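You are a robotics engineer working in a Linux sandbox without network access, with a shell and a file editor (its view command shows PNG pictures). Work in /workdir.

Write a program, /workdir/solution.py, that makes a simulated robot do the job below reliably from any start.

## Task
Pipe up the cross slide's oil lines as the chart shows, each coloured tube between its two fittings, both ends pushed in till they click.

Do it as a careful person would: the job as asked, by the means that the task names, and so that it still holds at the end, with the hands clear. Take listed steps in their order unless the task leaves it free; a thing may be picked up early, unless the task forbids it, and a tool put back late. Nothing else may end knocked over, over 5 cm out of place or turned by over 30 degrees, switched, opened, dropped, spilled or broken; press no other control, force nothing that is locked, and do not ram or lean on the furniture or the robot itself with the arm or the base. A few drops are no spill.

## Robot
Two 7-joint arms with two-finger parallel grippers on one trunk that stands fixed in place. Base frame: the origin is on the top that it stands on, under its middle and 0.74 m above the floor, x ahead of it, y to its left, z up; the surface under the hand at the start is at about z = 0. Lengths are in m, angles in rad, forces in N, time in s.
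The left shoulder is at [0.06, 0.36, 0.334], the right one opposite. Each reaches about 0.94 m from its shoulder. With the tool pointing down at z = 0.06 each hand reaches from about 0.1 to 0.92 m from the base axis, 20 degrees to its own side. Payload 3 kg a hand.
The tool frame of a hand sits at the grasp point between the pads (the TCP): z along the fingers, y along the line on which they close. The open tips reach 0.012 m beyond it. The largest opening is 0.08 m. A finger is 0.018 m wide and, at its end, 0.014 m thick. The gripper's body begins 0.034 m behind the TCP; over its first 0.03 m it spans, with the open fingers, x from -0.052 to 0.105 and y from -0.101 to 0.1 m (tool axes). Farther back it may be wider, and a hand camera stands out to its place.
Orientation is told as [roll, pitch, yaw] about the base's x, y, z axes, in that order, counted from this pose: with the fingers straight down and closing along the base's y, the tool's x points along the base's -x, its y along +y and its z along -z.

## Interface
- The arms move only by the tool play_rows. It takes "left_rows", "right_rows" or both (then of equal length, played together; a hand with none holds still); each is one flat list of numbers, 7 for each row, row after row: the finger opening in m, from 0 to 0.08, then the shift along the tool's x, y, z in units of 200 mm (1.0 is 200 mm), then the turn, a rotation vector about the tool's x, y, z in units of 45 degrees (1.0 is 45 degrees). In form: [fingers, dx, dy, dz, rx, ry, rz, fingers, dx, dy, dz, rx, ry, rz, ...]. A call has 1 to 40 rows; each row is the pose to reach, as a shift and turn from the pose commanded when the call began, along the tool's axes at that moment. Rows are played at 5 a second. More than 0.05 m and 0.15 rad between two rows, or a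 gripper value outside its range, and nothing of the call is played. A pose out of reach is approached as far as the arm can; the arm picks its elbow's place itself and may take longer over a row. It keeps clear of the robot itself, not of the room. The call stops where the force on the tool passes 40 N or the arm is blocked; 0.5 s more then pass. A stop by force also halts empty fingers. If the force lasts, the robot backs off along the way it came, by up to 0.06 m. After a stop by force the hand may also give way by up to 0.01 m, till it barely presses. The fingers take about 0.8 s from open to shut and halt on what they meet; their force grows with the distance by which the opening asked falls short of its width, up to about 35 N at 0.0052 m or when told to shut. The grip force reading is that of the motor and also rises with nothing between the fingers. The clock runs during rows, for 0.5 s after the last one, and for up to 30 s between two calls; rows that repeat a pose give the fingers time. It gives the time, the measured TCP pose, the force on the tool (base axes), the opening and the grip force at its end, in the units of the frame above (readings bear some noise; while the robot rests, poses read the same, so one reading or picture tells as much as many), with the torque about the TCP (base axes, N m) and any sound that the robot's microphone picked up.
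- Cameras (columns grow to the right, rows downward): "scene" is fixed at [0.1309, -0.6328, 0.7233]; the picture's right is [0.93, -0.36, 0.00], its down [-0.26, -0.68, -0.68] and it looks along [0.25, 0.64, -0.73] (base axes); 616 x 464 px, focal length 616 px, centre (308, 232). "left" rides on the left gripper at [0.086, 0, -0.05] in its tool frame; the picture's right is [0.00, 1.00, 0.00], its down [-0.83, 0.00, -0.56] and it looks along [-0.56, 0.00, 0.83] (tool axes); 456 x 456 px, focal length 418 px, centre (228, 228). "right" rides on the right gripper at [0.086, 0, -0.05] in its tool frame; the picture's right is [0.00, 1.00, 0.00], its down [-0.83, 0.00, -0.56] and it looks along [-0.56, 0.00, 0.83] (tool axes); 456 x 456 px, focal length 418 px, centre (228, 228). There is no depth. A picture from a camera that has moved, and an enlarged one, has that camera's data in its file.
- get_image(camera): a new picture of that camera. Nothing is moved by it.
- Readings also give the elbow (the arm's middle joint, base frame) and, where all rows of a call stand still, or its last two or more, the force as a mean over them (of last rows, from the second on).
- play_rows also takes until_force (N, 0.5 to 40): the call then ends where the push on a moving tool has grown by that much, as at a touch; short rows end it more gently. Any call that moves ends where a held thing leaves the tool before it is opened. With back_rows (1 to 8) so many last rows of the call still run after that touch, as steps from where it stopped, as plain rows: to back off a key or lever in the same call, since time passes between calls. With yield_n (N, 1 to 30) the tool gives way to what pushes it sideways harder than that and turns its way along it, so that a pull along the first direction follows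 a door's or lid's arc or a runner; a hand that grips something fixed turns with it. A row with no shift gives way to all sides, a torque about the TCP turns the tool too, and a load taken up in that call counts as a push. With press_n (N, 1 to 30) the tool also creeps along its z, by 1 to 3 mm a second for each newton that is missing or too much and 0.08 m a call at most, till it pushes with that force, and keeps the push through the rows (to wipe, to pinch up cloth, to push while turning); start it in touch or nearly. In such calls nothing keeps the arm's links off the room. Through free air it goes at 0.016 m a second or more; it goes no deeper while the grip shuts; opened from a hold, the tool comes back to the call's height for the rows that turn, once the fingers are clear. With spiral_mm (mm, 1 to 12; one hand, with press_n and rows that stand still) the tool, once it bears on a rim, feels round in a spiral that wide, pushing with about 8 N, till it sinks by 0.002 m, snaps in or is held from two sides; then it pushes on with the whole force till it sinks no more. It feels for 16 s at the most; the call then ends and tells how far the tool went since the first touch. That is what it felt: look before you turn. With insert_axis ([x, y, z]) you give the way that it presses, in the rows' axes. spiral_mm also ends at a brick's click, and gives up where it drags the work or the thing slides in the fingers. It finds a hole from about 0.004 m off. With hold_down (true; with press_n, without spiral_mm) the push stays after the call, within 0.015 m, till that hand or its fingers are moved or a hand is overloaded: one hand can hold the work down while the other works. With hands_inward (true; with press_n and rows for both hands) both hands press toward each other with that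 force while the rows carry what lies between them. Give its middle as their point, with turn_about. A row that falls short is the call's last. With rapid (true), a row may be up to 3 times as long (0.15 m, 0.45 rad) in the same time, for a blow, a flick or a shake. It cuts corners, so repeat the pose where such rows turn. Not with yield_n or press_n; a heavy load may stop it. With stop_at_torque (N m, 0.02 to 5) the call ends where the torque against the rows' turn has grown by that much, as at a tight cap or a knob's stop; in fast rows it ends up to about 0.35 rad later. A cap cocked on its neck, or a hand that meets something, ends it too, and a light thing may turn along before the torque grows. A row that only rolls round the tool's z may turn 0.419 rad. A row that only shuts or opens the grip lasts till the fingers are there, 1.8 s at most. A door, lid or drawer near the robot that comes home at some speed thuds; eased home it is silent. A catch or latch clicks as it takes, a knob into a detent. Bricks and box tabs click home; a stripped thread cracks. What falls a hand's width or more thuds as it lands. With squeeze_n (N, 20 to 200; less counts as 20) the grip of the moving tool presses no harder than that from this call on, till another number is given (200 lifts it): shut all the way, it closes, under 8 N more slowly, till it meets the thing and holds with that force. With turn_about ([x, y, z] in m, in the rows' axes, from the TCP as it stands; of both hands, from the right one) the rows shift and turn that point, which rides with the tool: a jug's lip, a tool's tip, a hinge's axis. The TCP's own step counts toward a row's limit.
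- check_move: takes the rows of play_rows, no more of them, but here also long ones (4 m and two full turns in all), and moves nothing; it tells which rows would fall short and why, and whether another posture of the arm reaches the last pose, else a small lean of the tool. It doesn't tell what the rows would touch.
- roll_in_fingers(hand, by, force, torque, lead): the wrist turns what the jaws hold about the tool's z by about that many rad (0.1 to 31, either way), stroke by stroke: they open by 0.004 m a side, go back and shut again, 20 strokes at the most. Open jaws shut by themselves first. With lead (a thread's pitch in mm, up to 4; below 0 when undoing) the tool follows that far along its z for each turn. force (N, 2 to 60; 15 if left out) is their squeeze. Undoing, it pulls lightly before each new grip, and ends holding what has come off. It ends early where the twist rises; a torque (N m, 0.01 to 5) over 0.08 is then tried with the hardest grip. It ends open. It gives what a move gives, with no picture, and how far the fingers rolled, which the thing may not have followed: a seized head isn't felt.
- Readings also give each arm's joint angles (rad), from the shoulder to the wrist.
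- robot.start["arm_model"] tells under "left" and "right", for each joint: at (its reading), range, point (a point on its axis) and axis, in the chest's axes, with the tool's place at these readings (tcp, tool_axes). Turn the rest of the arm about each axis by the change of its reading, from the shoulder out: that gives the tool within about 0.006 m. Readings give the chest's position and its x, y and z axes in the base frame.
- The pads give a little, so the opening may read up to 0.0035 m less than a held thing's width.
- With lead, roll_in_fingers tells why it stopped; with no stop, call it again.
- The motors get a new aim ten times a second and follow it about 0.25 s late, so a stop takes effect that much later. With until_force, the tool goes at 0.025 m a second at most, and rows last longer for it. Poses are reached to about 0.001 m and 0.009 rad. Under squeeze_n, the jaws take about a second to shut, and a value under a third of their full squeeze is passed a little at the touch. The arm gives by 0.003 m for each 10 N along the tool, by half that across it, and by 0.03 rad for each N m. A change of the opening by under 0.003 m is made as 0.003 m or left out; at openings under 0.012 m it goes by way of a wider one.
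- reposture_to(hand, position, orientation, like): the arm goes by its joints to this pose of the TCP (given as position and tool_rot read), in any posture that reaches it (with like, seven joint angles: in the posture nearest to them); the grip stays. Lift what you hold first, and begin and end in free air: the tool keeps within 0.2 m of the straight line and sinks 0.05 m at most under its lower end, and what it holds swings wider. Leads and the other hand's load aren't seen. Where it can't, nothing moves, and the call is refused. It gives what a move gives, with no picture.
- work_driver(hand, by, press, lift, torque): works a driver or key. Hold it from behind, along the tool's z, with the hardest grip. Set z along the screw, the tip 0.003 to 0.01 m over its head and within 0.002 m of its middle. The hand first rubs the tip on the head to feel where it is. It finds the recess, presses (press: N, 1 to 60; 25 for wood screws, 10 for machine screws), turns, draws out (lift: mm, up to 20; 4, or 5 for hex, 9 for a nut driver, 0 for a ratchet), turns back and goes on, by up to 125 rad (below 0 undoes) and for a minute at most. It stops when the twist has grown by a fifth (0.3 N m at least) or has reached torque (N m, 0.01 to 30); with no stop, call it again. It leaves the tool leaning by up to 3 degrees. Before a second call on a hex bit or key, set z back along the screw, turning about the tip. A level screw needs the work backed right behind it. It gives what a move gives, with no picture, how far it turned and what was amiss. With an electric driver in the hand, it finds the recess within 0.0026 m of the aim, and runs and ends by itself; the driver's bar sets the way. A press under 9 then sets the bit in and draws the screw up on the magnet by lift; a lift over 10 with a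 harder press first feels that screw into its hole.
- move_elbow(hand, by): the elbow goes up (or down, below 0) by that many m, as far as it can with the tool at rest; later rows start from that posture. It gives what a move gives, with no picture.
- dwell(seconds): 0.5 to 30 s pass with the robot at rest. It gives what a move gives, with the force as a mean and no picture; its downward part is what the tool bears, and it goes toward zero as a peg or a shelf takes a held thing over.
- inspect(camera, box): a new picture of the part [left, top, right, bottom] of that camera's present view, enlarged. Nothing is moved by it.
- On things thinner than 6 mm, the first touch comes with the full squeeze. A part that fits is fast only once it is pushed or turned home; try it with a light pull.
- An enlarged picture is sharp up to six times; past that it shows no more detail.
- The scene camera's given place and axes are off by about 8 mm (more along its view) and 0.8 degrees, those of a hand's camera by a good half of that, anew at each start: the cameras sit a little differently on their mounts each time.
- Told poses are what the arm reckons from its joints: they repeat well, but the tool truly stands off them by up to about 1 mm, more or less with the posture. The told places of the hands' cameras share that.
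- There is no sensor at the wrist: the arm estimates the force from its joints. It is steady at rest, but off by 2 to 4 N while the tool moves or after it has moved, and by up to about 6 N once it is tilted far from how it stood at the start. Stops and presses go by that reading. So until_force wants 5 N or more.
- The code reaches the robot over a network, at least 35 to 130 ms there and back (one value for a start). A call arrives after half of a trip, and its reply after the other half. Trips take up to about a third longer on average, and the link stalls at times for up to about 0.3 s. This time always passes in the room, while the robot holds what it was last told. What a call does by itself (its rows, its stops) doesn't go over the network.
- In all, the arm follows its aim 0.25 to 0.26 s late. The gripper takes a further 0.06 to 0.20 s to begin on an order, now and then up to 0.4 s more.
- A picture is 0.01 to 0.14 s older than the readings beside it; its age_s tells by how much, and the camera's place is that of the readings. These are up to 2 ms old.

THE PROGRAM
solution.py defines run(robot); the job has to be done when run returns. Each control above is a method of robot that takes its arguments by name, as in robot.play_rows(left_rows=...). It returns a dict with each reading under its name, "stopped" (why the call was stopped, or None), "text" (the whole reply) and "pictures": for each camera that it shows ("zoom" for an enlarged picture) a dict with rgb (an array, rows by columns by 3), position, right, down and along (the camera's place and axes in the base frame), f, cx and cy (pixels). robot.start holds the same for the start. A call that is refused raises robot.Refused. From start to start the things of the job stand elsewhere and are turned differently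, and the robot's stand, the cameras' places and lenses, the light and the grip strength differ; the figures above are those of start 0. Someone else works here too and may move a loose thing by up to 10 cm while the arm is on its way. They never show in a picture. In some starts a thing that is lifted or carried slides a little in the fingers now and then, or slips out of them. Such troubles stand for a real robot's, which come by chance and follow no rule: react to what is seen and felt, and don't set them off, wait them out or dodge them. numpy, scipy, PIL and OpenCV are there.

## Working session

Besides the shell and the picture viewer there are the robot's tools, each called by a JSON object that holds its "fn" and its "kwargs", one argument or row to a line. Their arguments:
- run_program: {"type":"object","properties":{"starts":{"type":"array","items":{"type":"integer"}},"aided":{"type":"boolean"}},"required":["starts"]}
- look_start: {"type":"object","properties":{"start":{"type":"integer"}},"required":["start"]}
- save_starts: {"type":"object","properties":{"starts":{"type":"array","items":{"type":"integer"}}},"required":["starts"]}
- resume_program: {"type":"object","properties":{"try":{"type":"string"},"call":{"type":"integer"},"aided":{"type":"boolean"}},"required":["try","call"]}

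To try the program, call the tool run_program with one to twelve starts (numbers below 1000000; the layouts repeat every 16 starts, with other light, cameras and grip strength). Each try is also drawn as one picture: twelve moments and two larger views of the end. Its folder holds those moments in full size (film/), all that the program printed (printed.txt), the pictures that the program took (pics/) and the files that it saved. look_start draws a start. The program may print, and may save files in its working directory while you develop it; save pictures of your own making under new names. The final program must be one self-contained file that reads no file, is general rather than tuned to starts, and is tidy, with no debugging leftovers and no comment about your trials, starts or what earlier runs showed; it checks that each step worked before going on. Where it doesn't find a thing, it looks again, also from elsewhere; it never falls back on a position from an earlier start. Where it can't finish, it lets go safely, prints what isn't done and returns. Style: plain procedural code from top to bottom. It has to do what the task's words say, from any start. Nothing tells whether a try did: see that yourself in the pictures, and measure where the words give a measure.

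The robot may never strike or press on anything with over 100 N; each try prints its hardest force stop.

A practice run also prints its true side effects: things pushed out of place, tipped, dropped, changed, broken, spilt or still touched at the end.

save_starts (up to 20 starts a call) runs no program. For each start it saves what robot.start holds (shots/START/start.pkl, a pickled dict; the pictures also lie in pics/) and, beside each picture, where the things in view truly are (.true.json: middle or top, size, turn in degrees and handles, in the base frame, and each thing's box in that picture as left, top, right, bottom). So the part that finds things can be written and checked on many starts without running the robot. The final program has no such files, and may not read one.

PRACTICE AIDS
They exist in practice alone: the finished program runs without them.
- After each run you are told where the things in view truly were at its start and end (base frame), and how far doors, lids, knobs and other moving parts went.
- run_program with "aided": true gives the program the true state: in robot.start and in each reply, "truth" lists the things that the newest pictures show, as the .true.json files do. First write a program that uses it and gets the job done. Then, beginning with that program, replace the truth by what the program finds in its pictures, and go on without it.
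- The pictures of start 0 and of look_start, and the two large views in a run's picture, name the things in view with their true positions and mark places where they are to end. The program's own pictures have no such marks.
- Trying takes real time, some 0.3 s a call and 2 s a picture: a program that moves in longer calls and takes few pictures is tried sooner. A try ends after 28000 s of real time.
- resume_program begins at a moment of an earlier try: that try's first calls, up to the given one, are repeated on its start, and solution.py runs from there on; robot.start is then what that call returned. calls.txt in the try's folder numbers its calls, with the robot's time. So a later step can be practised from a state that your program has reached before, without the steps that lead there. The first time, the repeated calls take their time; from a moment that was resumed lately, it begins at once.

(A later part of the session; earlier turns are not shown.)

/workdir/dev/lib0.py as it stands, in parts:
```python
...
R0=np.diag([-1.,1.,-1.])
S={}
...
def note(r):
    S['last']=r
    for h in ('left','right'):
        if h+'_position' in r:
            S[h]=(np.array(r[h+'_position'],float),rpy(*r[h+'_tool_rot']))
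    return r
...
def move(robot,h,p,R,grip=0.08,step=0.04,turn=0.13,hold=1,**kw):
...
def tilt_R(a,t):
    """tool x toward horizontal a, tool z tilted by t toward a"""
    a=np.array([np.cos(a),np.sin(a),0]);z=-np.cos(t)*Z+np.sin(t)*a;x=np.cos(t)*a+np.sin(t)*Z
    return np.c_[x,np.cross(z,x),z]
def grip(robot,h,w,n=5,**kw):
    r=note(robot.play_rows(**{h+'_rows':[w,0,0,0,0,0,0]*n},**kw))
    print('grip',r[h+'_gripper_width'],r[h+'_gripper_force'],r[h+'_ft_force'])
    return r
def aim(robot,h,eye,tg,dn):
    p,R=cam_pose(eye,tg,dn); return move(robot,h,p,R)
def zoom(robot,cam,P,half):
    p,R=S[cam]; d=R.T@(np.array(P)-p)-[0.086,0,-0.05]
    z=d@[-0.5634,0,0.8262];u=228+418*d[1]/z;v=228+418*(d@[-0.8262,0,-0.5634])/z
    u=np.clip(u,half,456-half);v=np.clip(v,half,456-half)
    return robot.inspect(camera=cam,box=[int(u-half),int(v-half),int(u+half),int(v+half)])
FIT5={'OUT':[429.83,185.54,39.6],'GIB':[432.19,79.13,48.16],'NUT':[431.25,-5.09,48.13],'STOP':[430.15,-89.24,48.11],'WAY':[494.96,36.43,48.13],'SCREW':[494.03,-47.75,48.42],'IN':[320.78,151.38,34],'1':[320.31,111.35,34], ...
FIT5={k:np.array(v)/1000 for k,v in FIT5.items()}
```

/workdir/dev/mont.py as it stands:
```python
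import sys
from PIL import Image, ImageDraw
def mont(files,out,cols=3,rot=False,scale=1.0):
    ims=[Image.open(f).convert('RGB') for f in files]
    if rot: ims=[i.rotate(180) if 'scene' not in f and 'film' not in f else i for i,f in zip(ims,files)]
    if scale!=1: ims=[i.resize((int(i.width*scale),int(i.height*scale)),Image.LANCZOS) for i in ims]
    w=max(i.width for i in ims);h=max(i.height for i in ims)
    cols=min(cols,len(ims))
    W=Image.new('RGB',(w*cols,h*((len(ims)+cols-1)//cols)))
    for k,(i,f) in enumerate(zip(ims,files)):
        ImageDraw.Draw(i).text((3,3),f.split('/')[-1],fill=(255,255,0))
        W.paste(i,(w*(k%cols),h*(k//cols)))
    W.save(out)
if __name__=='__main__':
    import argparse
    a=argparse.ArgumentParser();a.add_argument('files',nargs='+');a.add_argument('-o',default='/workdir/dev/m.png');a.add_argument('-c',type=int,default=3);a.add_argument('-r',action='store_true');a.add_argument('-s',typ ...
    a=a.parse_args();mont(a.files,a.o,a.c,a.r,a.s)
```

```bash
cd /workdir; cat dev/lib0.py > solution.py; cat >> solution.py <<'EOF'
def run(robot):
    note(robot.start)
    P='right';Q='left'
    move(robot,Q,[0.42,0.3,0.3],R0,grip=0.03)
    a=np.radians(-78+270)
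    av=np.array([np.cos(a),np.sin(a),0])
    c=np.array([0.208,-0.206,0.006])
    R=tilt_R(a,0); p=c+0.0115*av; p[2]=0.0135
    move(robot,P,p+[0.05,0.05,0.15],R,grip=0.026)
    move(robot,P,p+[0,0,0.02],R,grip=0.026)
    r=move(robot,P,p,R,grip=0.026,step=0.004,until_force=8)
    robot.get_image(camera=P)
    grip(robot,P,0)
    robot.get_image(camera=P)
    move(robot,P,p+[0.03,0.03,0.12],R,grip=0)
    az=np.radians(-140);al=np.radians(15)
    RP=tilt_R(az,-al);H=np.array([0.30,0.0,0.2])
    move(robot,P,H,RP,grip=0)
    robot.get_image(camera=P)
    pp,RP=S[P]
    ax=RP[:,0];front=pp+RP@[-0.0015,0,0.0066]
    RQ=np.c_[-RP[:,2],RP[:,1],ax]
    move(robot,Q,front-0.10*ax,RQ,grip=0.03)
    robot.get_image(camera=Q)
    move(robot,Q,front-0.055*ax,RQ,grip=0.03,step=0.02)
    robot.get_image(camera=Q);robot.get_image(camera=P)
    move(robot,Q,front-0.0225*ax,RQ,grip=0.03,step=0.005,until_force=8)
    robot.get_image(camera=Q);robot.get_image(camera=P)
    robot.get_image(camera='scene')
    grip(robot,Q,0)
    robot.get_image(camera=Q)
    grip(robot,P,0.03)
    move(robot,P,pp-0.05*RP[:,2]+0.03*ax,RP,grip=0.03,step=0.02)
    robot.get_image(camera=Q);robot.get_image(camera=P)
    aim(robot,P,[0.25,-0.22,0.2],[0.32,0.03,0.08],[0,0,1])
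    RI=tilt_R(np.pi,0)
    F=FIT5['3'];tip=np.array([0,0,0.0325])
    move(robot,Q,F+[0,0,0.08]-RI@tip,RI,grip=0)
    move(robot,Q,F+[0,0,0.008]-RI@tip,RI,grip=0,step=0.02)
    robot.get_image(camera=Q);robot.get_image(camera=P)
    zoom(robot,Q,F,50);zoom(robot,P,F,50)
EOF
```

```text
(no output)
```

{"fn": "run_program", "kwargs": {
  "starts": [5],
  "aided": true
}}

```text
start 5: the program ran to its end; ended at 31 s after 32 calls; force stops 0; side effects: none; picture: runs/008_start5/film.png
truly, at the start (base frame, m): red oil tube middle [0.307, -0.16, 0.003]; red tube end middle [0.198, -0.157, 0.006], turned -78.0 degrees; red tube end middle [0.208, -0.206, 0.006], turned -78.0 degrees; yellow oil tube middle [0.327, 0.222, 0.003]; yellow tube end middle [0.226, 0.238, 0.006], turned -98.0 degrees; yellow tube end middle [0.219, 0.188, 0.006], turned -98.0 degrees; green oil tube middle [0.297, -0.234, 0.003]; green tube end middle [0.19, -0.265, 0.006], turned -55.0 degrees; green tube end middle [0.219, -0.306, 0.006], turned -55.0 degrees; white oil tube middle [0.495, 0.454, 0.003]; white tube end middle [0.386, 0.457, 0.006], turned -105.0 degrees; orange oil tube middle [0.372, 0.359, 0.003]; orange tube end middle [0.295, 0.437, 0.006], turned -122.0 degrees; orange tube end middle [0.269, 0.394, 0.006], turned -122.0 degrees; black oil tube middle [0.426, -0.141, 0.003]; black tube end middle [0.314, -0.119, 0.006], turned -68.0 degrees
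truly, at the end (base frame, m): yellow oil tube middle [0.327, 0.222, 0.003]; yellow tube end middle [0.226, 0.238, 0.006], turned -98.0 degrees; yellow tube end middle [0.219, 0.188, 0.006], turned -98.0 degrees; white oil tube middle [0.495, 0.454, 0.003]; orange oil tube middle [0.372, 0.359, 0.003]; orange tube end middle [0.295, 0.437, 0.006], turned -122.0 degrees; orange tube end middle [0.269, 0.394, 0.006], turned -122.0 degrees; black oil tube middle [0.426, -0.141, 0.003]; black tube end middle [0.314, -0.119, 0.006], turned -68.0 degrees; oil line chart middle [0.636, 0.028, 0.133], turned -89.0 degrees
left at [0.4196 0.3008 0.2994] err [-0.4  0.8 -0.6] 0.0 F [0.2, 0.0, -0.3] w 0.0299 q [ 0.12 -0.53  0.04  2.68  0.03  0.99  0.14] []
right at [ 0.2472 -0.1593  0.1637] err [ 0.4 -0.9  0.2] 0.003 F [0.3, -1.7, 0.4] w 0.0262 q [ 0.06 -0.83  1.05  3.03  0.98  0.89 -0.03] []
right at [ 0.2359 -0.1695  0.1312] err [39.1 38.9 97.7] 0.003 F [1.4, -1.8, 1.4] w 0.0262 q [-0.16 -1.67  1.58  3.03  1.58  1.67 -0.26] []
right at [ 0.235  -0.17    0.1267] err [ 38.2  38.4 113.2] 0.003 F [0.4, -1.2, 0.9] w 0.0262 q [-0.16 -1.59  1.58  3.04  1.58  1.59 -0.26] []
grip 0.0 24.2 [0.4, -1.7, 1.3]
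right at [ 0.235  -0.1701  0.1275] err [ 8.2  8.3 -6. ] 0.009 F [0.4, -1.5, 0.4] w 0.0 q [-0.16 -1.6   1.58  3.03  1.57  1.6  -0.26] []
right at [ 0.2995 -0.0006  0.2003] err [-0.5 -0.6  0.3] 0.005 F [0.4, -1.9, 0.0] w 0.0 q [-0.35 -1.23  1.44  2.64  1.44  1.12 -0.59] []
left at [0.376  0.063  0.2204] err [-0.2 -0.3  0.6] 0.004 F [1.2, 2.6, -1.1] w 0.0299 q [0.23 0.28 0.1  2.26 0.96 1.63 0.52] []
left at [0.3424 0.0361 0.2077] err [-0.3  0.6 -0.6] 0.005 F [0.5, 2.0, -0.4] w 0.0299 q [0.28 0.26 0.15 2.33 1.03 1.55 0.51] []
left at [0.319  0.0145 0.2006] err [ 0.4 -0.8  0.6] 0.004 F [0.3, 2.9, -0.9] w 0.0299 q [0.31 0.25 0.18 2.38 1.09 1.5  0.5 ] []
grip 0.0 26.0 [0.3, 3.0, -0.8]
grip 0.03 0.1 [0.6, -1.8, 0.1]
right at [ 0.2674 -0.0275  0.2408] err [-0.1 -0.1 -0.2] 0.003 F [-0.2, -1.2, 0.8] w 0.03 q [-0.18 -1.28  1.26  2.74  1.31  1.19 -0.52] []
right at [ 0.2762 -0.1033  0.2095] err [-0.6 20.9  8.2] 0.132 F [1.5, -1.0, -0.3] w 0.08 q [ 0.03 -0.99  1.08  3.03  1.57  0.88 -1.36] []
left at [0.3192 0.0312 0.1461] err [-0.   0.1 -0.4] 0.003 F [0.5, 0.0, 0.8] w 0.0 q [ 0.56 -0.02  0.35  2.67  0.01  0.5   0.89] []
left at [0.3187 0.0309 0.0745] err [-0.5 -0.2 -0. ] 0.003 F [-0.2, -0.7, -0.1] w 0.0 q [ 0.58  0.21  0.28  2.65 -0.21  0.29  1.05] []
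```

```bash
cd /workdir; R=$(ls -d runs/* | tail -1); echo $R; python3 dev/mont.py -r -c 4 -s 0.7 $(ls $R/pics/*.png | grep -v 000_ | grep -v scene)
```

```text
runs/008_start5
```

View /workdir/dev/m.png

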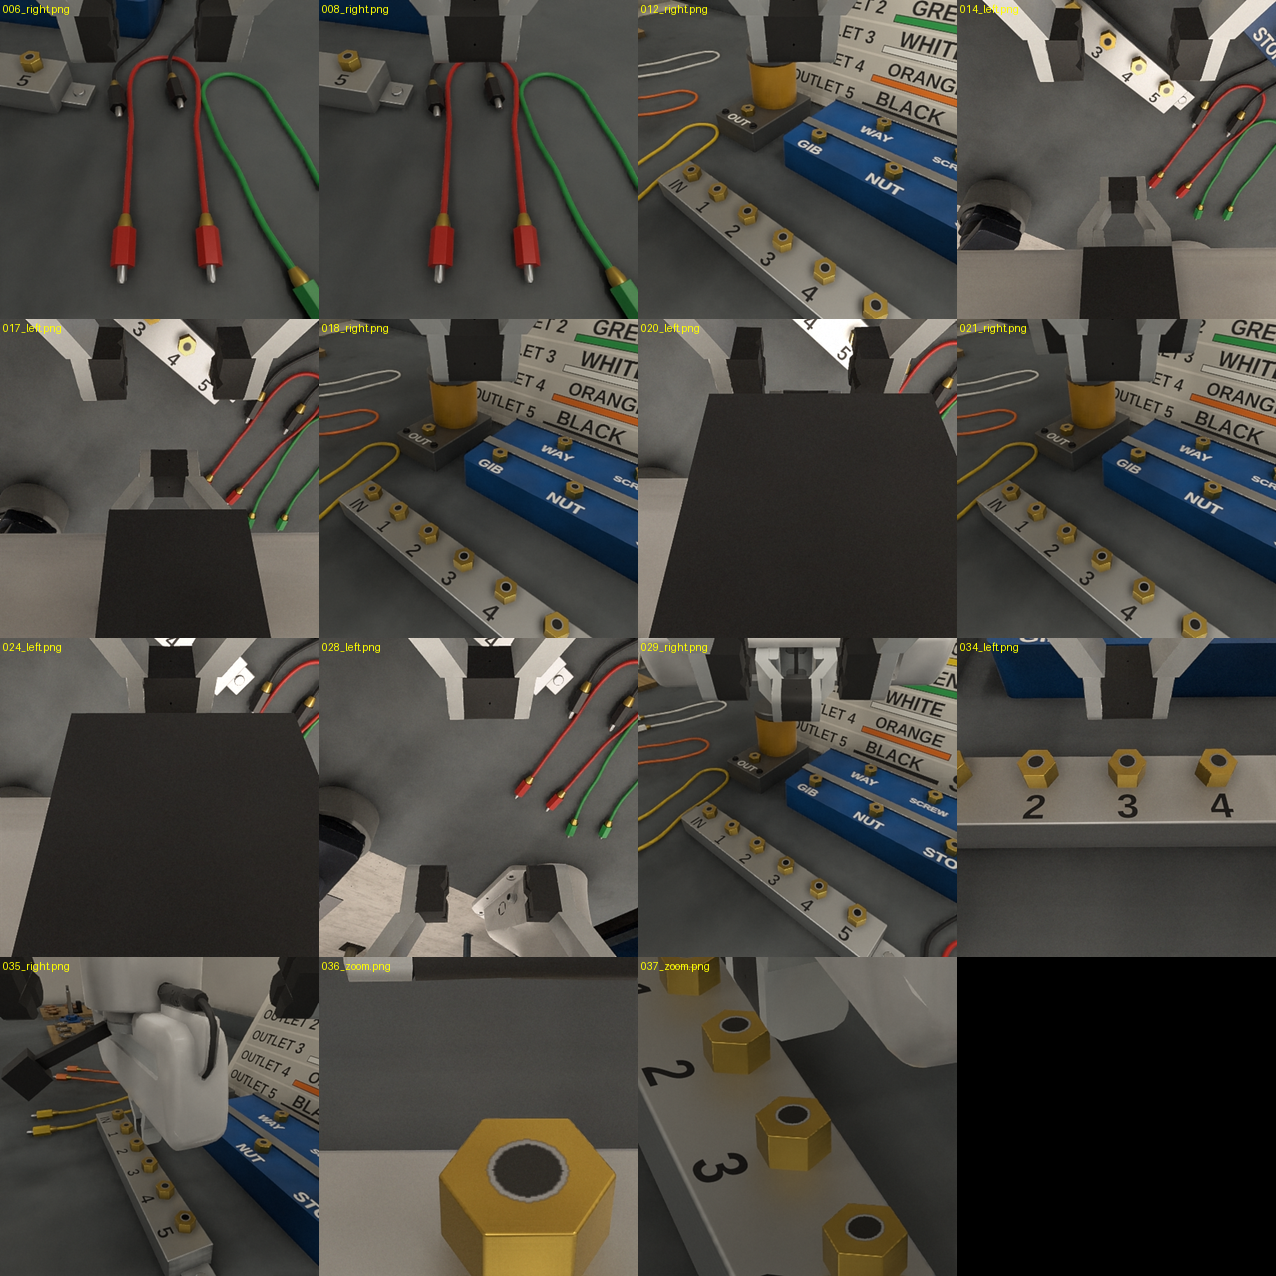

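```bash
cd /workdir; sed -i "s/P='right';Q='left'/P='left';Q='right'/; s/move(robot,Q,\[0.42,0.3,0.3\],R0,grip=0.03)/move(robot,Q,[0.45,-0.55,0.3],R0,grip=0.03);move(robot,P,[0.4,0.05,0.3],R0)/; s/az=np.radians(-140)/az=np.radians(140)/; s/aim(robot,P,\[0.25,-0.22,0.2\]/aim(robot,P,[0.30,0.25,0.22]/; s/    move(robot,Q,front-0.10\*ax,RQ,grip=0.03)/    move(robot,Q,[0.42,-0.25,0.28],RQ,grip=0.03);move(robot,Q,front-0.10*ax,RQ,grip=0.03)/" solution.py
```

```text
(no output)
```

{"fn": "run_program", "kwargs": {
  "starts": [5],
  "aided": true
}}

```text
start 5: the program ran to its end; ended at 38 s after 34 calls; force stops 0; side effects: red tube b is still touched; picture: runs/009_start5/film.png
truly, at the start (base frame, m): red oil tube middle [0.307, -0.16, 0.003]; red tube end middle [0.198, -0.157, 0.006], turned -78.0 degrees; red tube end middle [0.208, -0.206, 0.006], turned -78.0 degrees; yellow oil tube middle [0.327, 0.222, 0.003]; yellow tube end middle [0.226, 0.238, 0.006], turned -98.0 degrees; yellow tube end middle [0.219, 0.188, 0.006], turned -98.0 degrees; green oil tube middle [0.297, -0.234, 0.003]; green tube end middle [0.19, -0.265, 0.006], turned -55.0 degrees; green tube end middle [0.219, -0.306, 0.006], turned -55.0 degrees; white oil tube middle [0.495, 0.454, 0.003]; white tube end middle [0.386, 0.457, 0.006], turned -105.0 degrees; orange oil tube middle [0.372, 0.359, 0.003]; orange tube end middle [0.295, 0.437, 0.006], turned -122.0 degrees; orange tube end middle [0.269, 0.394, 0.006], turned -122.0 degrees; black oil tube middle [0.426, -0.141, 0.003]; black tube end middle [0.314, -0.119, 0.006], turned -68.0 degrees
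truly, at the end (base frame, m): red oil tube middle [0.363, -0.042, 0.064]; red tube end middle [0.252, -0.094, 0.009], turned 148.0 degrees; red tube end middle [0.321, 0.031, 0.062], turned -91.0 degrees; yellow tube end middle [0.219, 0.188, 0.006], turned -98.0 degrees; green oil tube middle [0.297, -0.234, 0.003]; green tube end middle [0.19, -0.265, 0.006], turned -55.0 degrees; green tube end middle [0.219, -0.306, 0.006], turned -55.0 degrees; white oil tube middle [0.495, 0.454, 0.003]; white tube end middle [0.399, 0.505, 0.006], turned -105.0 degrees; white tube end middle [0.386, 0.457, 0.006], turned -105.0 degrees; orange tube end middle [0.295, 0.437, 0.006], turned -122.0 degrees; black oil tube middle [0.422, -0.126, 0.02]; black tube end middle [0.363, -0.058, 0.011], turned -128.0 degrees; oil line chart middle [0.636, 0.028, 0.133], turned -89.0 degrees
right at [ 0.4501 -0.5505  0.3   ] err [ 0.1 -0.5  0. ] 0.0 F [0.7, -1.8, -0.1] w 0.0299 q [-0.17 -0.32 -0.28  2.48 -0.1   0.96 -0.37] []
left at [0.399  0.0505 0.2998] err [-1.   0.5 -0.2] 0.002 F [0.6, 0.3, 0.2] w 0.08 q [ 0.4  -0.24  0.34  2.41  0.09  0.96  0.67] []
left at [ 0.2467 -0.1586  0.1635] err [-0.1 -0.2  0. ] 0.005 F [-0.1, 1.7, 0.1] w 0.0262 q [ 0.67  0.3   0.55  2.21 -0.24  0.7   1.6 ] []
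left at [ 0.1976 -0.2084  0.0335] err [ 0.8 -0.   0. ] 0.003 F [-0.6, -0.1, 0.9] w 0.0262 q [ 0.93  0.66  0.38  2.04 -0.48  0.52  1.86] []
left at [ 0.1967 -0.2086  0.0139] err [-0.1 -0.2  0.4] 0.004 F [-0.1, 0.6, 0.1] w 0.0262 q [ 0.99  0.7   0.31  2.03 -0.44  0.48  1.84] []
grip 0.0124 32.7 [-0.1, 0.6, 0.3]
left at [ 0.227 -0.178  0.133] err [ 0.2  0.4 -0.5] 0.004 F [-0.4, 0.4, -0.4] w 0.0124 q [ 0.82  0.38  0.45  2.17 -0.27  0.65  1.66] []
left at [0.2995 0.0003 0.2011] err [-0.5  0.3  1.1] 0.008 F [-0.1, -0.2, 0.3] w 0.0124 q [ 0.65 -0.2   0.36  2.77 -0.03  0.32  0.35] []
right at [ 0.42   -0.2498  0.2808] err [0.  0.2 0.8] 0.001 F [0.7, 0.6, -2.4] w 0.0299 q [-0.    0.21 -0.07  2.15  0.65  1.96  0.44] []
right at [ 0.3767 -0.0632  0.2204] err [ 0.3  0.1 -0.2] 0.003 F [1.4, -0.6, -0.7] w 0.0299 q [0.21 0.28 0.13 2.26 0.96 1.62 0.53] []
right at [ 0.3437 -0.0352  0.2093] err [0.8 0.4 0.2] 0.004 F [2.0, 0.4, -0.4] w 0.0299 q [0.26 0.26 0.17 2.33 1.03 1.55 0.51] []
right at [ 0.3184 -0.0157  0.2004] err [-0.3 -0.1 -0.4] 0.004 F [0.8, 0.3, 0.0] w 0.0299 q [0.29 0.25 0.2  2.37 1.08 1.49 0.5 ] []
grip 0.0127 32.7 [0.7, 0.1, -0.1]
grip 0.0304 0.0 [-0.2, -0.2, 0.6]
left at [0.2672 0.0269 0.2412] err [-0.1 -0.  -0.6] 0.0 F [0.4, -0.5, 0.4] w 0.0304 q [ 0.76 -0.45  0.31  2.86  0.1   0.48  0.29] []
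left at [0.3094 0.1515 0.2088] err [ 0.5 -0.1  0.6] 0.011 F [0.4, 0.7, 0.5] w 0.0796 q [ 0.39 -0.6   0.32  3.03  0.95  0.59 -1.58] []
right at [0.3192 0.0309 0.1467] err [-0.  -0.2  0.2] 0.005 F [0.1, -0.9, 0.3] w 0.0127 q [ 0.67  0.1   0.31  2.5  -0.06  0.54  1.03] []
right at [0.3196 0.0307 0.0742] err [ 0.4 -0.4 -0.3] 0.002 F [0.7, -2.4, -0.2] w 0.0127 q [ 0.71  0.3   0.24  2.49 -0.21  0.37  1.13] []
```

```bash
cd /workdir; R=$(ls -d runs/* | tail -1); echo $R; python3 dev/mont.py -r -c 4 -s 0.75 $(ls $R/pics/*.png | grep -v 000_ | grep -v scene)
```

```text
runs/009_start5
```

View /workdir/dev/m.png

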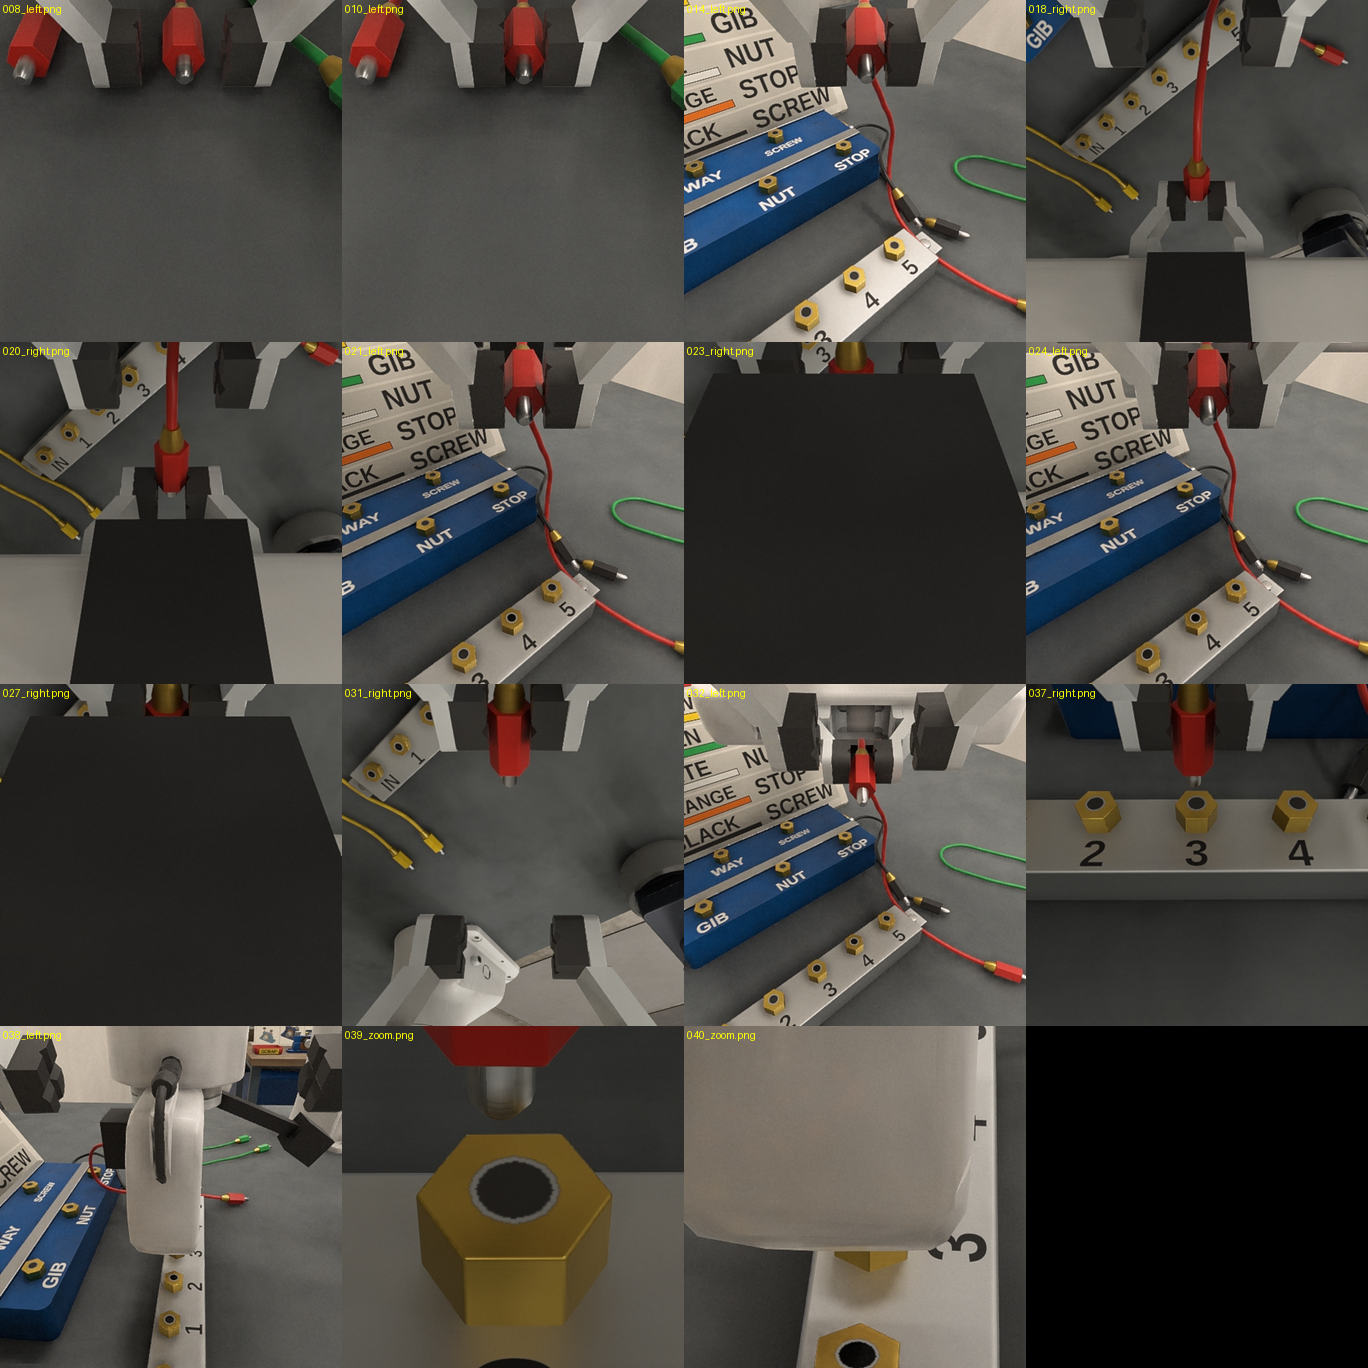

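```bash
cd /workdir; tail -8 runs/009_start5/calls.txt; cat dev/lib0.py > solution.py; cat >> solution.py <<'EOF'
def run(robot):
    note(robot.play_rows(right_rows=[0,0,0,0,0,0,0]))
    P='left';Q='right'
    aim(robot,P,[0.20,0.18,0.15],[0.32,0.03,0.04],[0,0,1])
    RI=tilt_R(np.pi,0)
    F=FIT5['3'];tip=np.array([0,0,0.0325])
    for off in (0.005,0.004,0.003,0.002,0.001,0):
        print('== off',off)
        o=np.array([0,off,0])
        move(robot,Q,F+o+[0,0,0.004]-RI@tip,RI,grip=0,step=0.02,hold=2)
        r=move(robot,Q,F+o+[0,0,-0.012]-RI@tip,RI,grip=0,step=0.002,until_force=7)
        zoom(robot,P,F+[0,0,0.01],60);zoom(robot,Q,F+[0,0,0.01],60)
        if S[Q][0][2]-0.0325<F[2]-0.003: break
    r=move(robot,Q,F+o+[0,0,-0.016]-RI@tip,RI,grip=0,step=0.002,until_force=20)
    print(r['text'])
    zoom(robot,P,F+[0,0,0.01],60);zoom(robot,Q,F+[0,0,0.01],60)
    p=S[Q][0].copy()
    for dz in (0,0.002,0.004,0.006,0.008,0.01):
        r=move(robot,Q,p+[0,0,dz],RI,grip=0,step=0.002,hold=2)
    zoom(robot,P,F+[0,0,0.01],60);zoom(robot,Q,F+[0,0,0.01],60)
EOF
```

```text
27 31.2 s get_image
28 33.5 s play_rows
29 36.7 s play_rows
30 38.2 s play_rows
31 38.3 s get_image
32 38.3 s get_image
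33 38.4 s inspect
34 38.5 s inspect
```

{"fn": "resume_program", "kwargs": {
  "try": "runs/009_start5",
  "call": 30,
  "aided": true
}}

```text
start 5: the program ran to its end; ended at 68 s after 37 calls; force stops 0; side effects: red tube b is still touched; picture: runs/010_start5/film.png
truly, at the start (base frame, m): red oil tube middle [0.307, -0.16, 0.003]; red tube end middle [0.198, -0.157, 0.006], turned -78.0 degrees; red tube end middle [0.208, -0.206, 0.006], turned -78.0 degrees; yellow oil tube middle [0.327, 0.222, 0.003]; yellow tube end middle [0.226, 0.238, 0.006], turned -98.0 degrees; yellow tube end middle [0.219, 0.188, 0.006], turned -98.0 degrees; green oil tube middle [0.297, -0.234, 0.003]; green tube end middle [0.19, -0.265, 0.006], turned -55.0 degrees; green tube end middle [0.219, -0.306, 0.006], turned -55.0 degrees; white oil tube middle [0.495, 0.454, 0.003]; white tube end middle [0.386, 0.457, 0.006], turned -105.0 degrees; orange oil tube middle [0.372, 0.359, 0.003]; orange tube end middle [0.295, 0.437, 0.006], turned -122.0 degrees; orange tube end middle [0.269, 0.394, 0.006], turned -122.0 degrees; black oil tube middle [0.426, -0.141, 0.003]; black tube end middle [0.314, -0.119, 0.006], turned -68.0 degrees
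truly, at the end (base frame, m): red tube end middle [0.32, 0.032, 0.055], turned -90.0 degrees; yellow oil tube middle [0.327, 0.222, 0.003]; green oil tube middle [0.297, -0.234, 0.003]; green tube end middle [0.19, -0.265, 0.006], turned -55.0 degrees; green tube end middle [0.219, -0.306, 0.006], turned -55.0 degrees; white oil tube middle [0.495, 0.454, 0.003]; white tube end middle [0.399, 0.505, 0.006], turned -105.0 degrees; white tube end middle [0.386, 0.457, 0.006], turned -105.0 degrees; orange oil tube middle [0.372, 0.359, 0.003]; orange tube end middle [0.295, 0.437, 0.006], turned -122.0 degrees; orange tube end middle [0.269, 0.394, 0.006], turned -122.0 degrees; black oil tube middle [0.422, -0.126, 0.02]; black tube end middle [0.363, -0.058, 0.011], turned -128.0 degrees; oil line chart middle [0.636, 0.028, 0.133], turned -89.0 degrees
 w 0.0127 q [ 0.72  0.33  0.23  2.48 -0.22  0.34  1.14] ["stopped in row 5 (right hand): the force on the tool changed by as much as was asked; the commanded pose now lies on the row's line, as far along as the tool got"]
STOPPED stopped in row 8 (right hand): the force on the tool changed by as much as was asked; the commanded pose now lies on the row's line, as far along as the tool got
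right at [0.3189 0.0305 0.058 ] err [-0.3 -0.6  7.5] 0.005 F [2.6, -2.2, 0.4] w 0.0127 q [ 0.73  0.35  0.21  2.48 -0.24  0.33  1.16] ['heard: snap', "stopped in row 8 (right hand): the force on the tool changed by as much as was asked; the commanded pose now lies on the row's line, as far along as the tool got"]
t: 60.5
left_position: [0.2612, 0.1119, 0.139]
left_tool_rot: [-0.005, -0.438, -0.845]
left_ft_force: [-0.2, 1.7, 1.0]
left_ft_torque: [-0.11, 0.1, 0.05]
left_gripper_width: 0.0796
left_gripper_force: 0.0
left_joint angles: [-0.01, -0.592, 1.384, 2.985, 1.923, 0.36, -1.267]
left_elbow: [-0.1029, 0.277, 0.605]
right_position: [0.3189, 0.0305, 0.058]
right_tool_rot: [-0.003, 0.0, -0.004]
right_ft_force: [2.6, -2.2, 0.4]
right_ft_torque: [0.14, 0.17, 0.06]
right_gripper_width: 0.0127
right_gripper_force: 33.4
right_joint angles: [0.733, 0.351, 0.213, 2.48, -0.236, 0.33, 1.161]
right_elbow: [0.185, -0.2239, 0.6032]
right joints allow a turn about the tool's z of: [1.047, -5.411]
chest position: [-0.0001, -0.0002, 0.334]
chest axes: [[1.0, 0.0, -0.0001], [0.0, 1.0, 0.0], [0.0001, 0.0, 1.0]]
heard: snap
stopped in row 8 (right hand): the force on the tool changed by as much as was asked; the commanded pose now lies on the row's line, as far along as the tool got
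right at [0.3189 0.0306 0.058 ] err [0.  0.1 0. ] 0.008 F [2.1, -3.2, 0.4] w 0.0127 q [ 0.74  0.35  0.21  2.48 -0.24  0.33  1.16] []
right at [0.3189 0.03   0.0587] err [ 0.  -0.5 -1.3] 0.009 F [1.9, -4.7, -2.3] w 0.0127 q [ 0.71  0.35  0.23  2.48 -0.22  0.33  1.13] []
right at [0.3191 0.0307 0.0655] err [0.2 0.2 3.5] 0.006 F [-0.8, -9.2, 1.3] w 0.0127 q [ 0.72  0.33  0.23  2.48 -0.22  0.35  1.14] ['heard: pop']
right at [0.3191 0.0306 0.0655] err [0.2 0.1 1.5] 0.004 F [-1.3, -8.8, 5.1] w 0.0127 q [ 0.72  0.33  0.23  2.48 -0.22  0.34  1.15] []
right at [0.3192 0.0305 0.0655] err [ 0.3  0.  -0.5] 0.004 F [-1.1, -8.4, 2.7] w 0.0127 q [ 0.72  0.33  0.23  2.49 -0.22  0.34  1.14] []
right at [0.3186 0.0312 0.0669] err [-0.3  0.7 -1.1] 0.011 F [0.8, -0.7, 0.5] w 0.0127 q [ 0.72  0.32  0.23  2.49 -0.22  0.33  1.14] []
```

```bash
cd /workdir; R=$(ls -d runs/* | tail -1); echo $R; grep -v "^left_\|^chest" $R/printed.txt | head -30; python3 dev/mont.py -r -c 4 -s 0.7 $(ls $R/pics/*zoom.png)
```

```text
runs/010_start5
left at [0.2634 0.1082 0.1434] err [1.4 5.7 0.8] 0.032 F [-4.8, 18.4, 6.3] w 0.08 q [-0.01 -0.61  1.38  2.98  1.92  0.36 -1.28] []
== off 0.005
right at [0.3206 0.0341 0.0704] err [ 1.4 -2.  -0.1] 0.02 F [-0.7, -21.6, 0.2] w 0.0127 q [ 0.7   0.32  0.25  2.48 -0.18  0.35  1.12] []
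STOPPED stopped in row 8 (right hand): the force on the tool changed by as much as was asked (hand on the other arm); the commanded pose now lies on the row's line, as far along as the tool got
right at [0.3216 0.0373 0.0649] err [ 2.4  1.2 10.4] 0.038 F [0.2, -1.2, 0.3] w 0.0127 q [ 0.7   0.34  0.25  2.48 -0.19  0.31  1.12] ["stopped in row 8 (right hand): the force on the tool changed by as much as was asked (hand on the other arm); the commanded pose now lies on the row's line, as far along as the tool got"]
== off 0.004
right at [0.3204 0.034  0.07  ] err [ 1.2 -1.1 -0.5] 0.013 F [3.3, -2.0, 0.5] w 0.0127 q [ 0.72  0.32  0.23  2.47 -0.21  0.37  1.15] []
STOPPED stopped in row 6 (right hand): the force on the tool changed by as much as was asked (hand on the other arm); the commanded pose now lies on the row's line, as far along as the tool got
right at [0.3197 0.0349 0.0658] err [ 0.5 -0.2 11.3] 0.007 F [2.1, -1.1, 0.5] w 0.0127 q [ 0.71  0.34  0.24  2.47 -0.21  0.35  1.14] ["stopped in row 6 (right hand): the force on the tool changed by as much as was asked (hand on the other arm); the commanded pose now lies on the row's line, as far along as the tool got"]
== off 0.003
right at [0.319  0.0335 0.0688] err [-0.2 -0.6 -1.7] 0.014 F [5.2, -2.9, -0.8] w 0.0127 q [ 0.72  0.32  0.23  2.47 -0.22  0.37  1.15] []
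STOPPED stopped in row 5 (right hand): the force on the tool changed by as much as was asked (hand on the other arm); the commanded pose now lies on the row's line, as far along as the tool got
right at [0.3195 0.0349 0.0656] err [ 0.3  0.8 11.1] 0.008 F [2.6, -2.5, -0.1] w 0.0127 q [ 0.72  0.33  0.23  2.48 -0.22  0.34  1.15] ["stopped in row 5 (right hand): the force on the tool changed by as much as was asked (hand on the other arm); the commanded pose now lies on the row's line, as far along as the tool got"]
== off 0.002
right at [0.3183 0.0327 0.0699] err [-0.9 -0.4 -0.6] 0.007 F [3.7, -2.8, 0.3] w 0.0127 q [ 0.72  0.32  0.23  2.48 -0.22  0.36  1.14] []
STOPPED stopped in row 5 (right hand): the force on the tool changed by as much as was asked; the commanded pose now lies on the row's line, as far along as the tool got
right at [0.3187 0.0335 0.0656] err [-0.5  0.4 11.1] 0.005 F [1.4, -0.8, 1.0] w 0.0127 q [ 0.72  0.33  0.23  2.48 -0.22  0.35  1.15] ["stopped in row 5 (right hand): the force on the tool changed by as much as was asked; the commanded pose now lies on the row's line, as far along as the tool got"]
== off 0.001
right at [0.3185 0.0319 0.0706] err [-0.7 -0.2  0.1] 0.004 F [1.6, -0.6, 0.1] w 0.0127 q [ 0.72  0.32  0.24  2.49 -0.21  0.35  1.14] []
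STOPPED stopped in row 5 (right hand): the force on the tool changed by as much as was asked; the commanded pose now lies on the row's line, as far along as the tool got
right at [0.3187 0.032  0.0652] err [-0.5 -0.1 10.7] 0.004 F [1.7, -1.6, 1.1] w 0.0127 q [ 0.72  0.33  0.23  2.48 -0.22  0.34  1.15] ["stopped in row 5 (right hand): the force on the tool changed by as much as was asked; the commanded pose now lies on the row's line, as far along as the tool got"]
== off 0
right at [0.319  0.0311 0.0704] err [-0.2 -0.  -0.1] 0.005 F [1.2, -0.8, 0.0] w 0.0127 q [ 0.72  0.32  0.24  2.49 -0.21  0.35  1.14] []
STOPPED stopped in row 5 (right hand): the force on the tool changed by as much as was asked; the commanded pose now lies on the row's line, as far along as the tool got
right at [0.3201 0.0314 0.065 ] err [ 0.9  0.3 10.5] 0.005 F [0.7, -1.2, 0.0] w 0.0127 q [ 0.72  0.33  0.23  2.48 -0.22  0.34  1.14] ["stopped in row 5 (right hand): the force on the tool changed by as much as was asked; the commanded pose now lies on the row's line, as far along as the tool got"]
STOPPED stopped in row 8 (right hand): the force on the tool changed by as much as was asked; the commanded pose now lies on the row's line, as far along as the tool got
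right at [0.3189 0.0305 0.058 ] err [-0.3 -0.6  7.5] 0.005 F [2.6, -2.2, 0.4] w 0.0127 q [ 0.73  0.35  0.21  2.48 -0.24  0.33  1.16] ['heard: snap', "stopped in row 8 (right hand): the force on the tool changed by as much as was asked; the commanded pose now lies on the row's line, as far along as the tool got"]
t: 60.5
right_position: [0.3189, 0.0305, 0.058]
right_tool_rot: [-0.003, 0.0, -0.004]
```

View /workdir/dev/m.png

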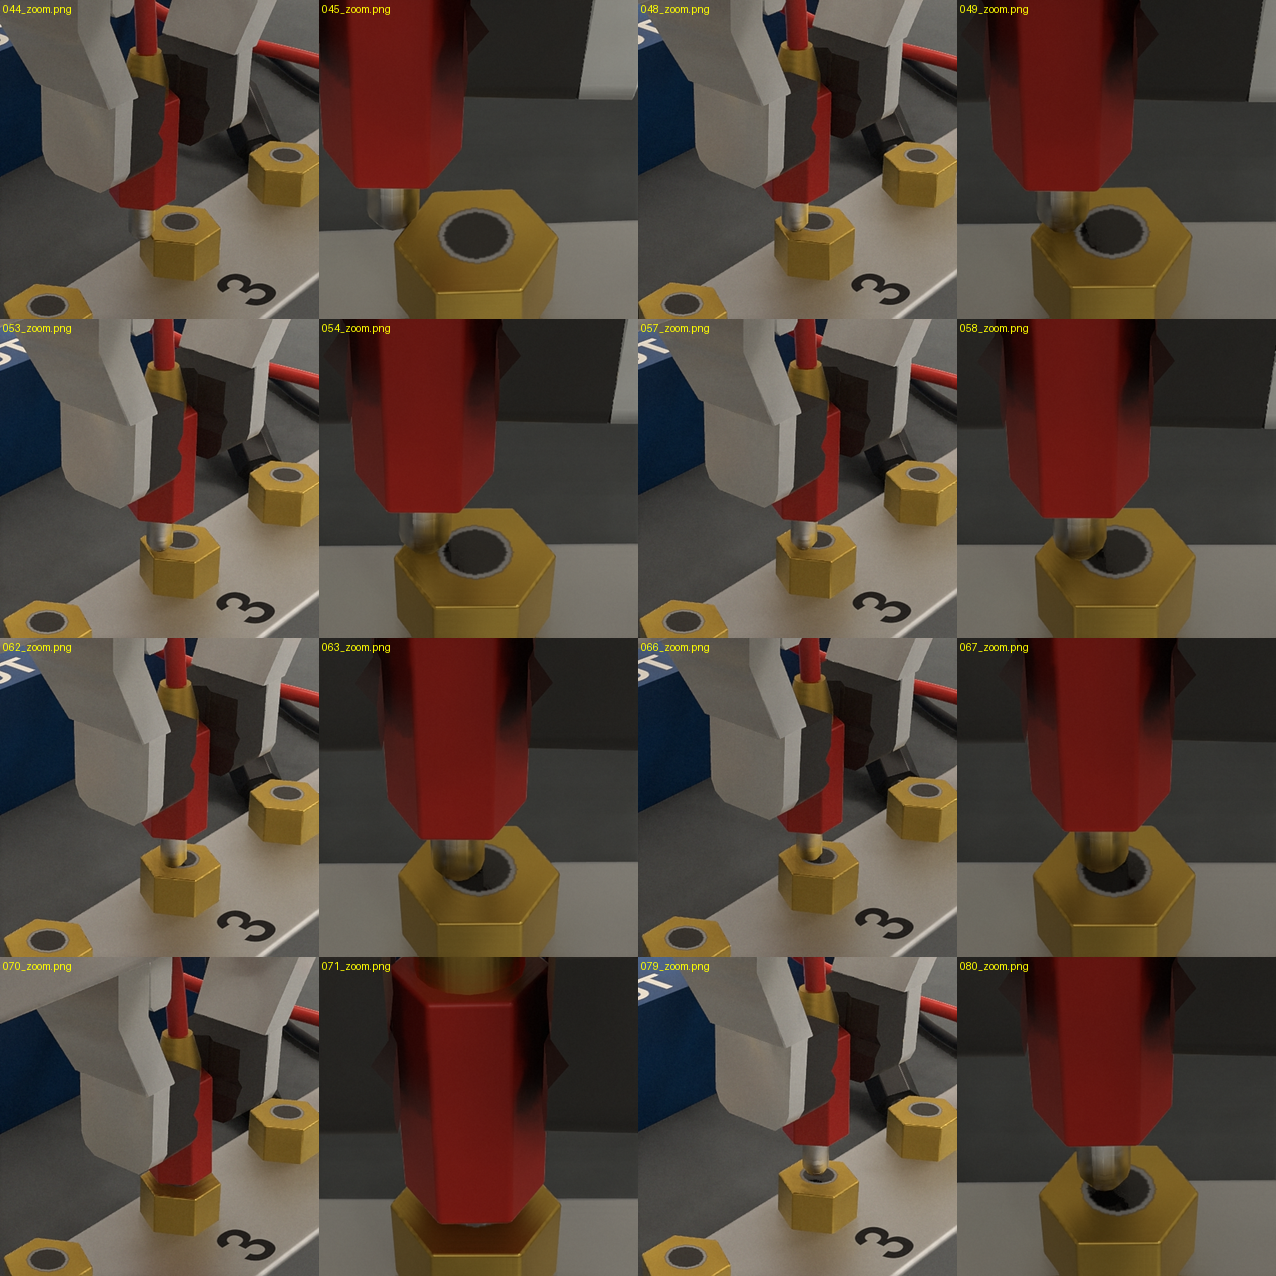

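```bash
cd /workdir; cat dev/lib0.py > solution.py; cat >> solution.py <<'EOF'
def run(robot):
    note(robot.play_rows(right_rows=[0,0,0,0,0,0,0]))
    P='left';Q='right'
    move(robot,P,[0.35,0.35,0.3],R0)
    RI=tilt_R(np.pi,0)
    F=FIT5['3'];tip=np.array([0.0,0,0.0325])
    for off,sp in ((0.003,0),(0.002,0),(0.001,0),(0.0035,5),(-0.004,5),(0,0)):
        print('== off',off,sp)
        o=np.array([0,off,0])
        move(robot,Q,F+o+[0,0,0.004]-RI@tip,RI,grip=0,step=0.02,hold=2)
        if sp:
            r=note(robot.play_rows(right_rows=[0,0,0,0,0,0,0]*10,press_n=24,spiral_mm=sp))
            print(r['t'],r['right_position'],r['right_ft_force'],r['text'].split('\n')[-3:])
        else:
            r=move(robot,Q,F+o+[0,0,-0.018]-RI@tip,RI,grip=0,step=0.002,until_force=25)
        zoom(robot,Q,F+[0,0,0.01],60)
        if S[Q][0][2]-0.0325<F[2]-0.004 and off!=0:
            p=S[Q][0].copy()
            for dz in (0.001,0.002,0.003,0.004,0.012):
                r=move(robot,Q,p+[0,0,dz],RI,grip=0,step=0.002,hold=2)
    grip(robot,Q,0.024)
    zoom(robot,Q,F+[0,0,0.01],60)
    move(robot,Q,S[Q][0]+[0,0,0.04],RI,grip=0.024,step=0.01)
    robot.get_image(camera=Q)
    move(robot,Q,S[Q][0]+[0,0,0.12],RI,grip=0.024,step=0.02)
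    robot.get_image(camera=Q)
EOF
```

```text
(no output)
```

{"fn": "resume_program", "kwargs": {
  "try": "runs/009_start5",
  "call": 30,
  "aided": true
}}

```text
start 5: the program ran to its end; ended at 88 s after 36 calls; force stops 1, the hardest at 40 N; side effects: none; picture: runs/011_start5/film.png
truly, at the start (base frame, m): red oil tube middle [0.307, -0.16, 0.003]; red tube end middle [0.198, -0.157, 0.006], turned -78.0 degrees; red tube end middle [0.208, -0.206, 0.006], turned -78.0 degrees; yellow oil tube middle [0.327, 0.222, 0.003]; yellow tube end middle [0.226, 0.238, 0.006], turned -98.0 degrees; yellow tube end middle [0.219, 0.188, 0.006], turned -98.0 degrees; green oil tube middle [0.297, -0.234, 0.003]; green tube end middle [0.19, -0.265, 0.006], turned -55.0 degrees; green tube end middle [0.219, -0.306, 0.006], turned -55.0 degrees; white oil tube middle [0.495, 0.454, 0.003]; white tube end middle [0.386, 0.457, 0.006], turned -105.0 degrees; orange oil tube middle [0.372, 0.359, 0.003]; orange tube end middle [0.295, 0.437, 0.006], turned -122.0 degrees; orange tube end middle [0.269, 0.394, 0.006], turned -122.0 degrees; black oil tube middle [0.426, -0.141, 0.003]; black tube end middle [0.314, -0.119, 0.006], turned -68.0 degrees
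truly, at the end (base frame, m): red oil tube middle [0.372, -0.033, 0.034]; red tube end middle [0.254, -0.084, 0.006], turned 98.0 degrees; red tube end middle [0.303, 0.056, 0.033], turned 61.0 degrees; yellow oil tube middle [0.327, 0.222, 0.003]; yellow tube end middle [0.226, 0.238, 0.006], turned -98.0 degrees; yellow tube end middle [0.219, 0.188, 0.006], turned -98.0 degrees; green oil tube middle [0.297, -0.234, 0.003]; green tube end middle [0.19, -0.265, 0.006], turned -55.0 degrees; green tube end middle [0.219, -0.306, 0.006], turned -55.0 degrees; orange oil tube middle [0.372, 0.359, 0.003]; orange tube end middle [0.295, 0.437, 0.006], turned -122.0 degrees; orange tube end middle [0.269, 0.394, 0.006], turned -122.0 degrees; black oil tube middle [0.422, -0.126, 0.02]; black tube end middle [0.313, -0.115, 0.006], turned -68.0 degrees; black tube end middle [0.363, -0.059, 0.011], turned -128.0 degrees; oil line chart middle [0.636, 0.028, 0.133], turned -89.0 degrees
4, 1.0] w 0.0127 q [ 0.74  0.35  0.22  2.48 -0.23  0.34  1.17] []
right at [0.3142 0.0347 0.0603] err [-0.3  0.1  0.4] 0.005 F [1.8, -0.9, 0.1] w 0.0127 q [ 0.74  0.35  0.22  2.48 -0.23  0.33  1.17] []
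right at [0.3142 0.035  0.0676] err [-0.3  0.4 -0.3] 0.005 F [1.3, -0.7, 1.1] w 0.0127 q [ 0.73  0.32  0.23  2.48 -0.22  0.34  1.15] []
== off -0.004 5
right at [0.3191 0.027  0.0699] err [-0.1 -0.1 -0.6] 0.006 F [1.0, -0.8, 0.3] w 0.0127 q [ 0.71  0.31  0.23  2.5  -0.21  0.34  1.14] []
70.8 [0.3152, 0.0262, 0.0558] [-0.2, -3.5, 6.8] ['chest position: [-0.0001, -0.0002, 0.334]', 'chest axes: [[1.0, 0.0, 0.0], [0.0, 1.0, 0.0], [0.0, 0.0, 1.0]]', 'stopped in row 10 (right hand): it sank and bears again, or is held from two sides; the commanded pose is now the measured one']
right at [0.3151 0.0258 0.0567] err [-0.1 -0.4 -0.1] 0.004 F [0.2, -0.8, 0.5] w 0.0127 q [ 0.73  0.34  0.22  2.5  -0.23  0.31  1.15] []
right at [0.3149 0.0262 0.0577] err [-0.3  0.  -0.1] 0.005 F [-0.1, -1.2, 0.0] w 0.0127 q [ 0.74  0.34  0.21  2.5  -0.24  0.31  1.16] []
right at [0.3159 0.0261 0.0585] err [ 0.7 -0.1 -0.3] 0.005 F [-0.4, -1.1, 0.6] w 0.0127 q [ 0.74  0.34  0.21  2.5  -0.24  0.31  1.16] []
right at [0.315  0.0262 0.0598] err [-0.2  0.  -0. ] 0.004 F [1.1, -0.4, 0.9] w 0.0127 q [ 0.73  0.34  0.22  2.5  -0.22  0.32  1.15] []
right at [0.3151 0.0267 0.0677] err [-0.1  0.5 -0.1] 0.008 F [0.6, -1.9, -0.4] w 0.0127 q [ 0.72  0.31  0.23  2.5  -0.21  0.35  1.14] []
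== off 0 0
right at [0.3189 0.0307 0.071 ] err [-0.3 -0.4  0.5] 0.007 F [0.6, -0.5, 0.0] w 0.0127 q [ 0.72  0.31  0.23  2.49 -0.22  0.35  1.14] []
STOPPED stopped in row 13 (right hand): the force on the tool passed its limit at 40 N (the readings are from after the stop); the commanded pose is now the measured one
right at [0.3196 0.0316 0.0542] err [0.4 0.5 5.7] 0.003 F [2.5, 0.3, 1.5] w 0.0125 q [ 0.74  0.36  0.21  2.48 -0.23  0.32  1.15] ['stops so far: 1, the hardest at 40 N', 'stopped in row 13 (right hand): the force on the tool passed its limit at 40 N (the readings are from after the stop); the commanded pose is now the measured one']
grip 0.0245 0.1 [1.7, -0.5, -0.1]
right at [0.3195 0.0312 0.0943] err [-0.1 -0.2  0.1] 0.003 F [1.3, -1.3, -0.6] w 0.0245 q [ 0.69  0.25  0.27  2.5  -0.16  0.41  1.1 ] ['stops so far: 1, the hardest at 40 N']
right at [0.3194 0.0313 0.2143] err [-0.1  0.1  0. ] 0.003 F [1.4, -1.2, -0.9] w 0.0245 q [ 0.66 -0.06  0.33  2.47  0.03  0.72  0.96] ['stops so far: 1, the hardest at 40 N']
```

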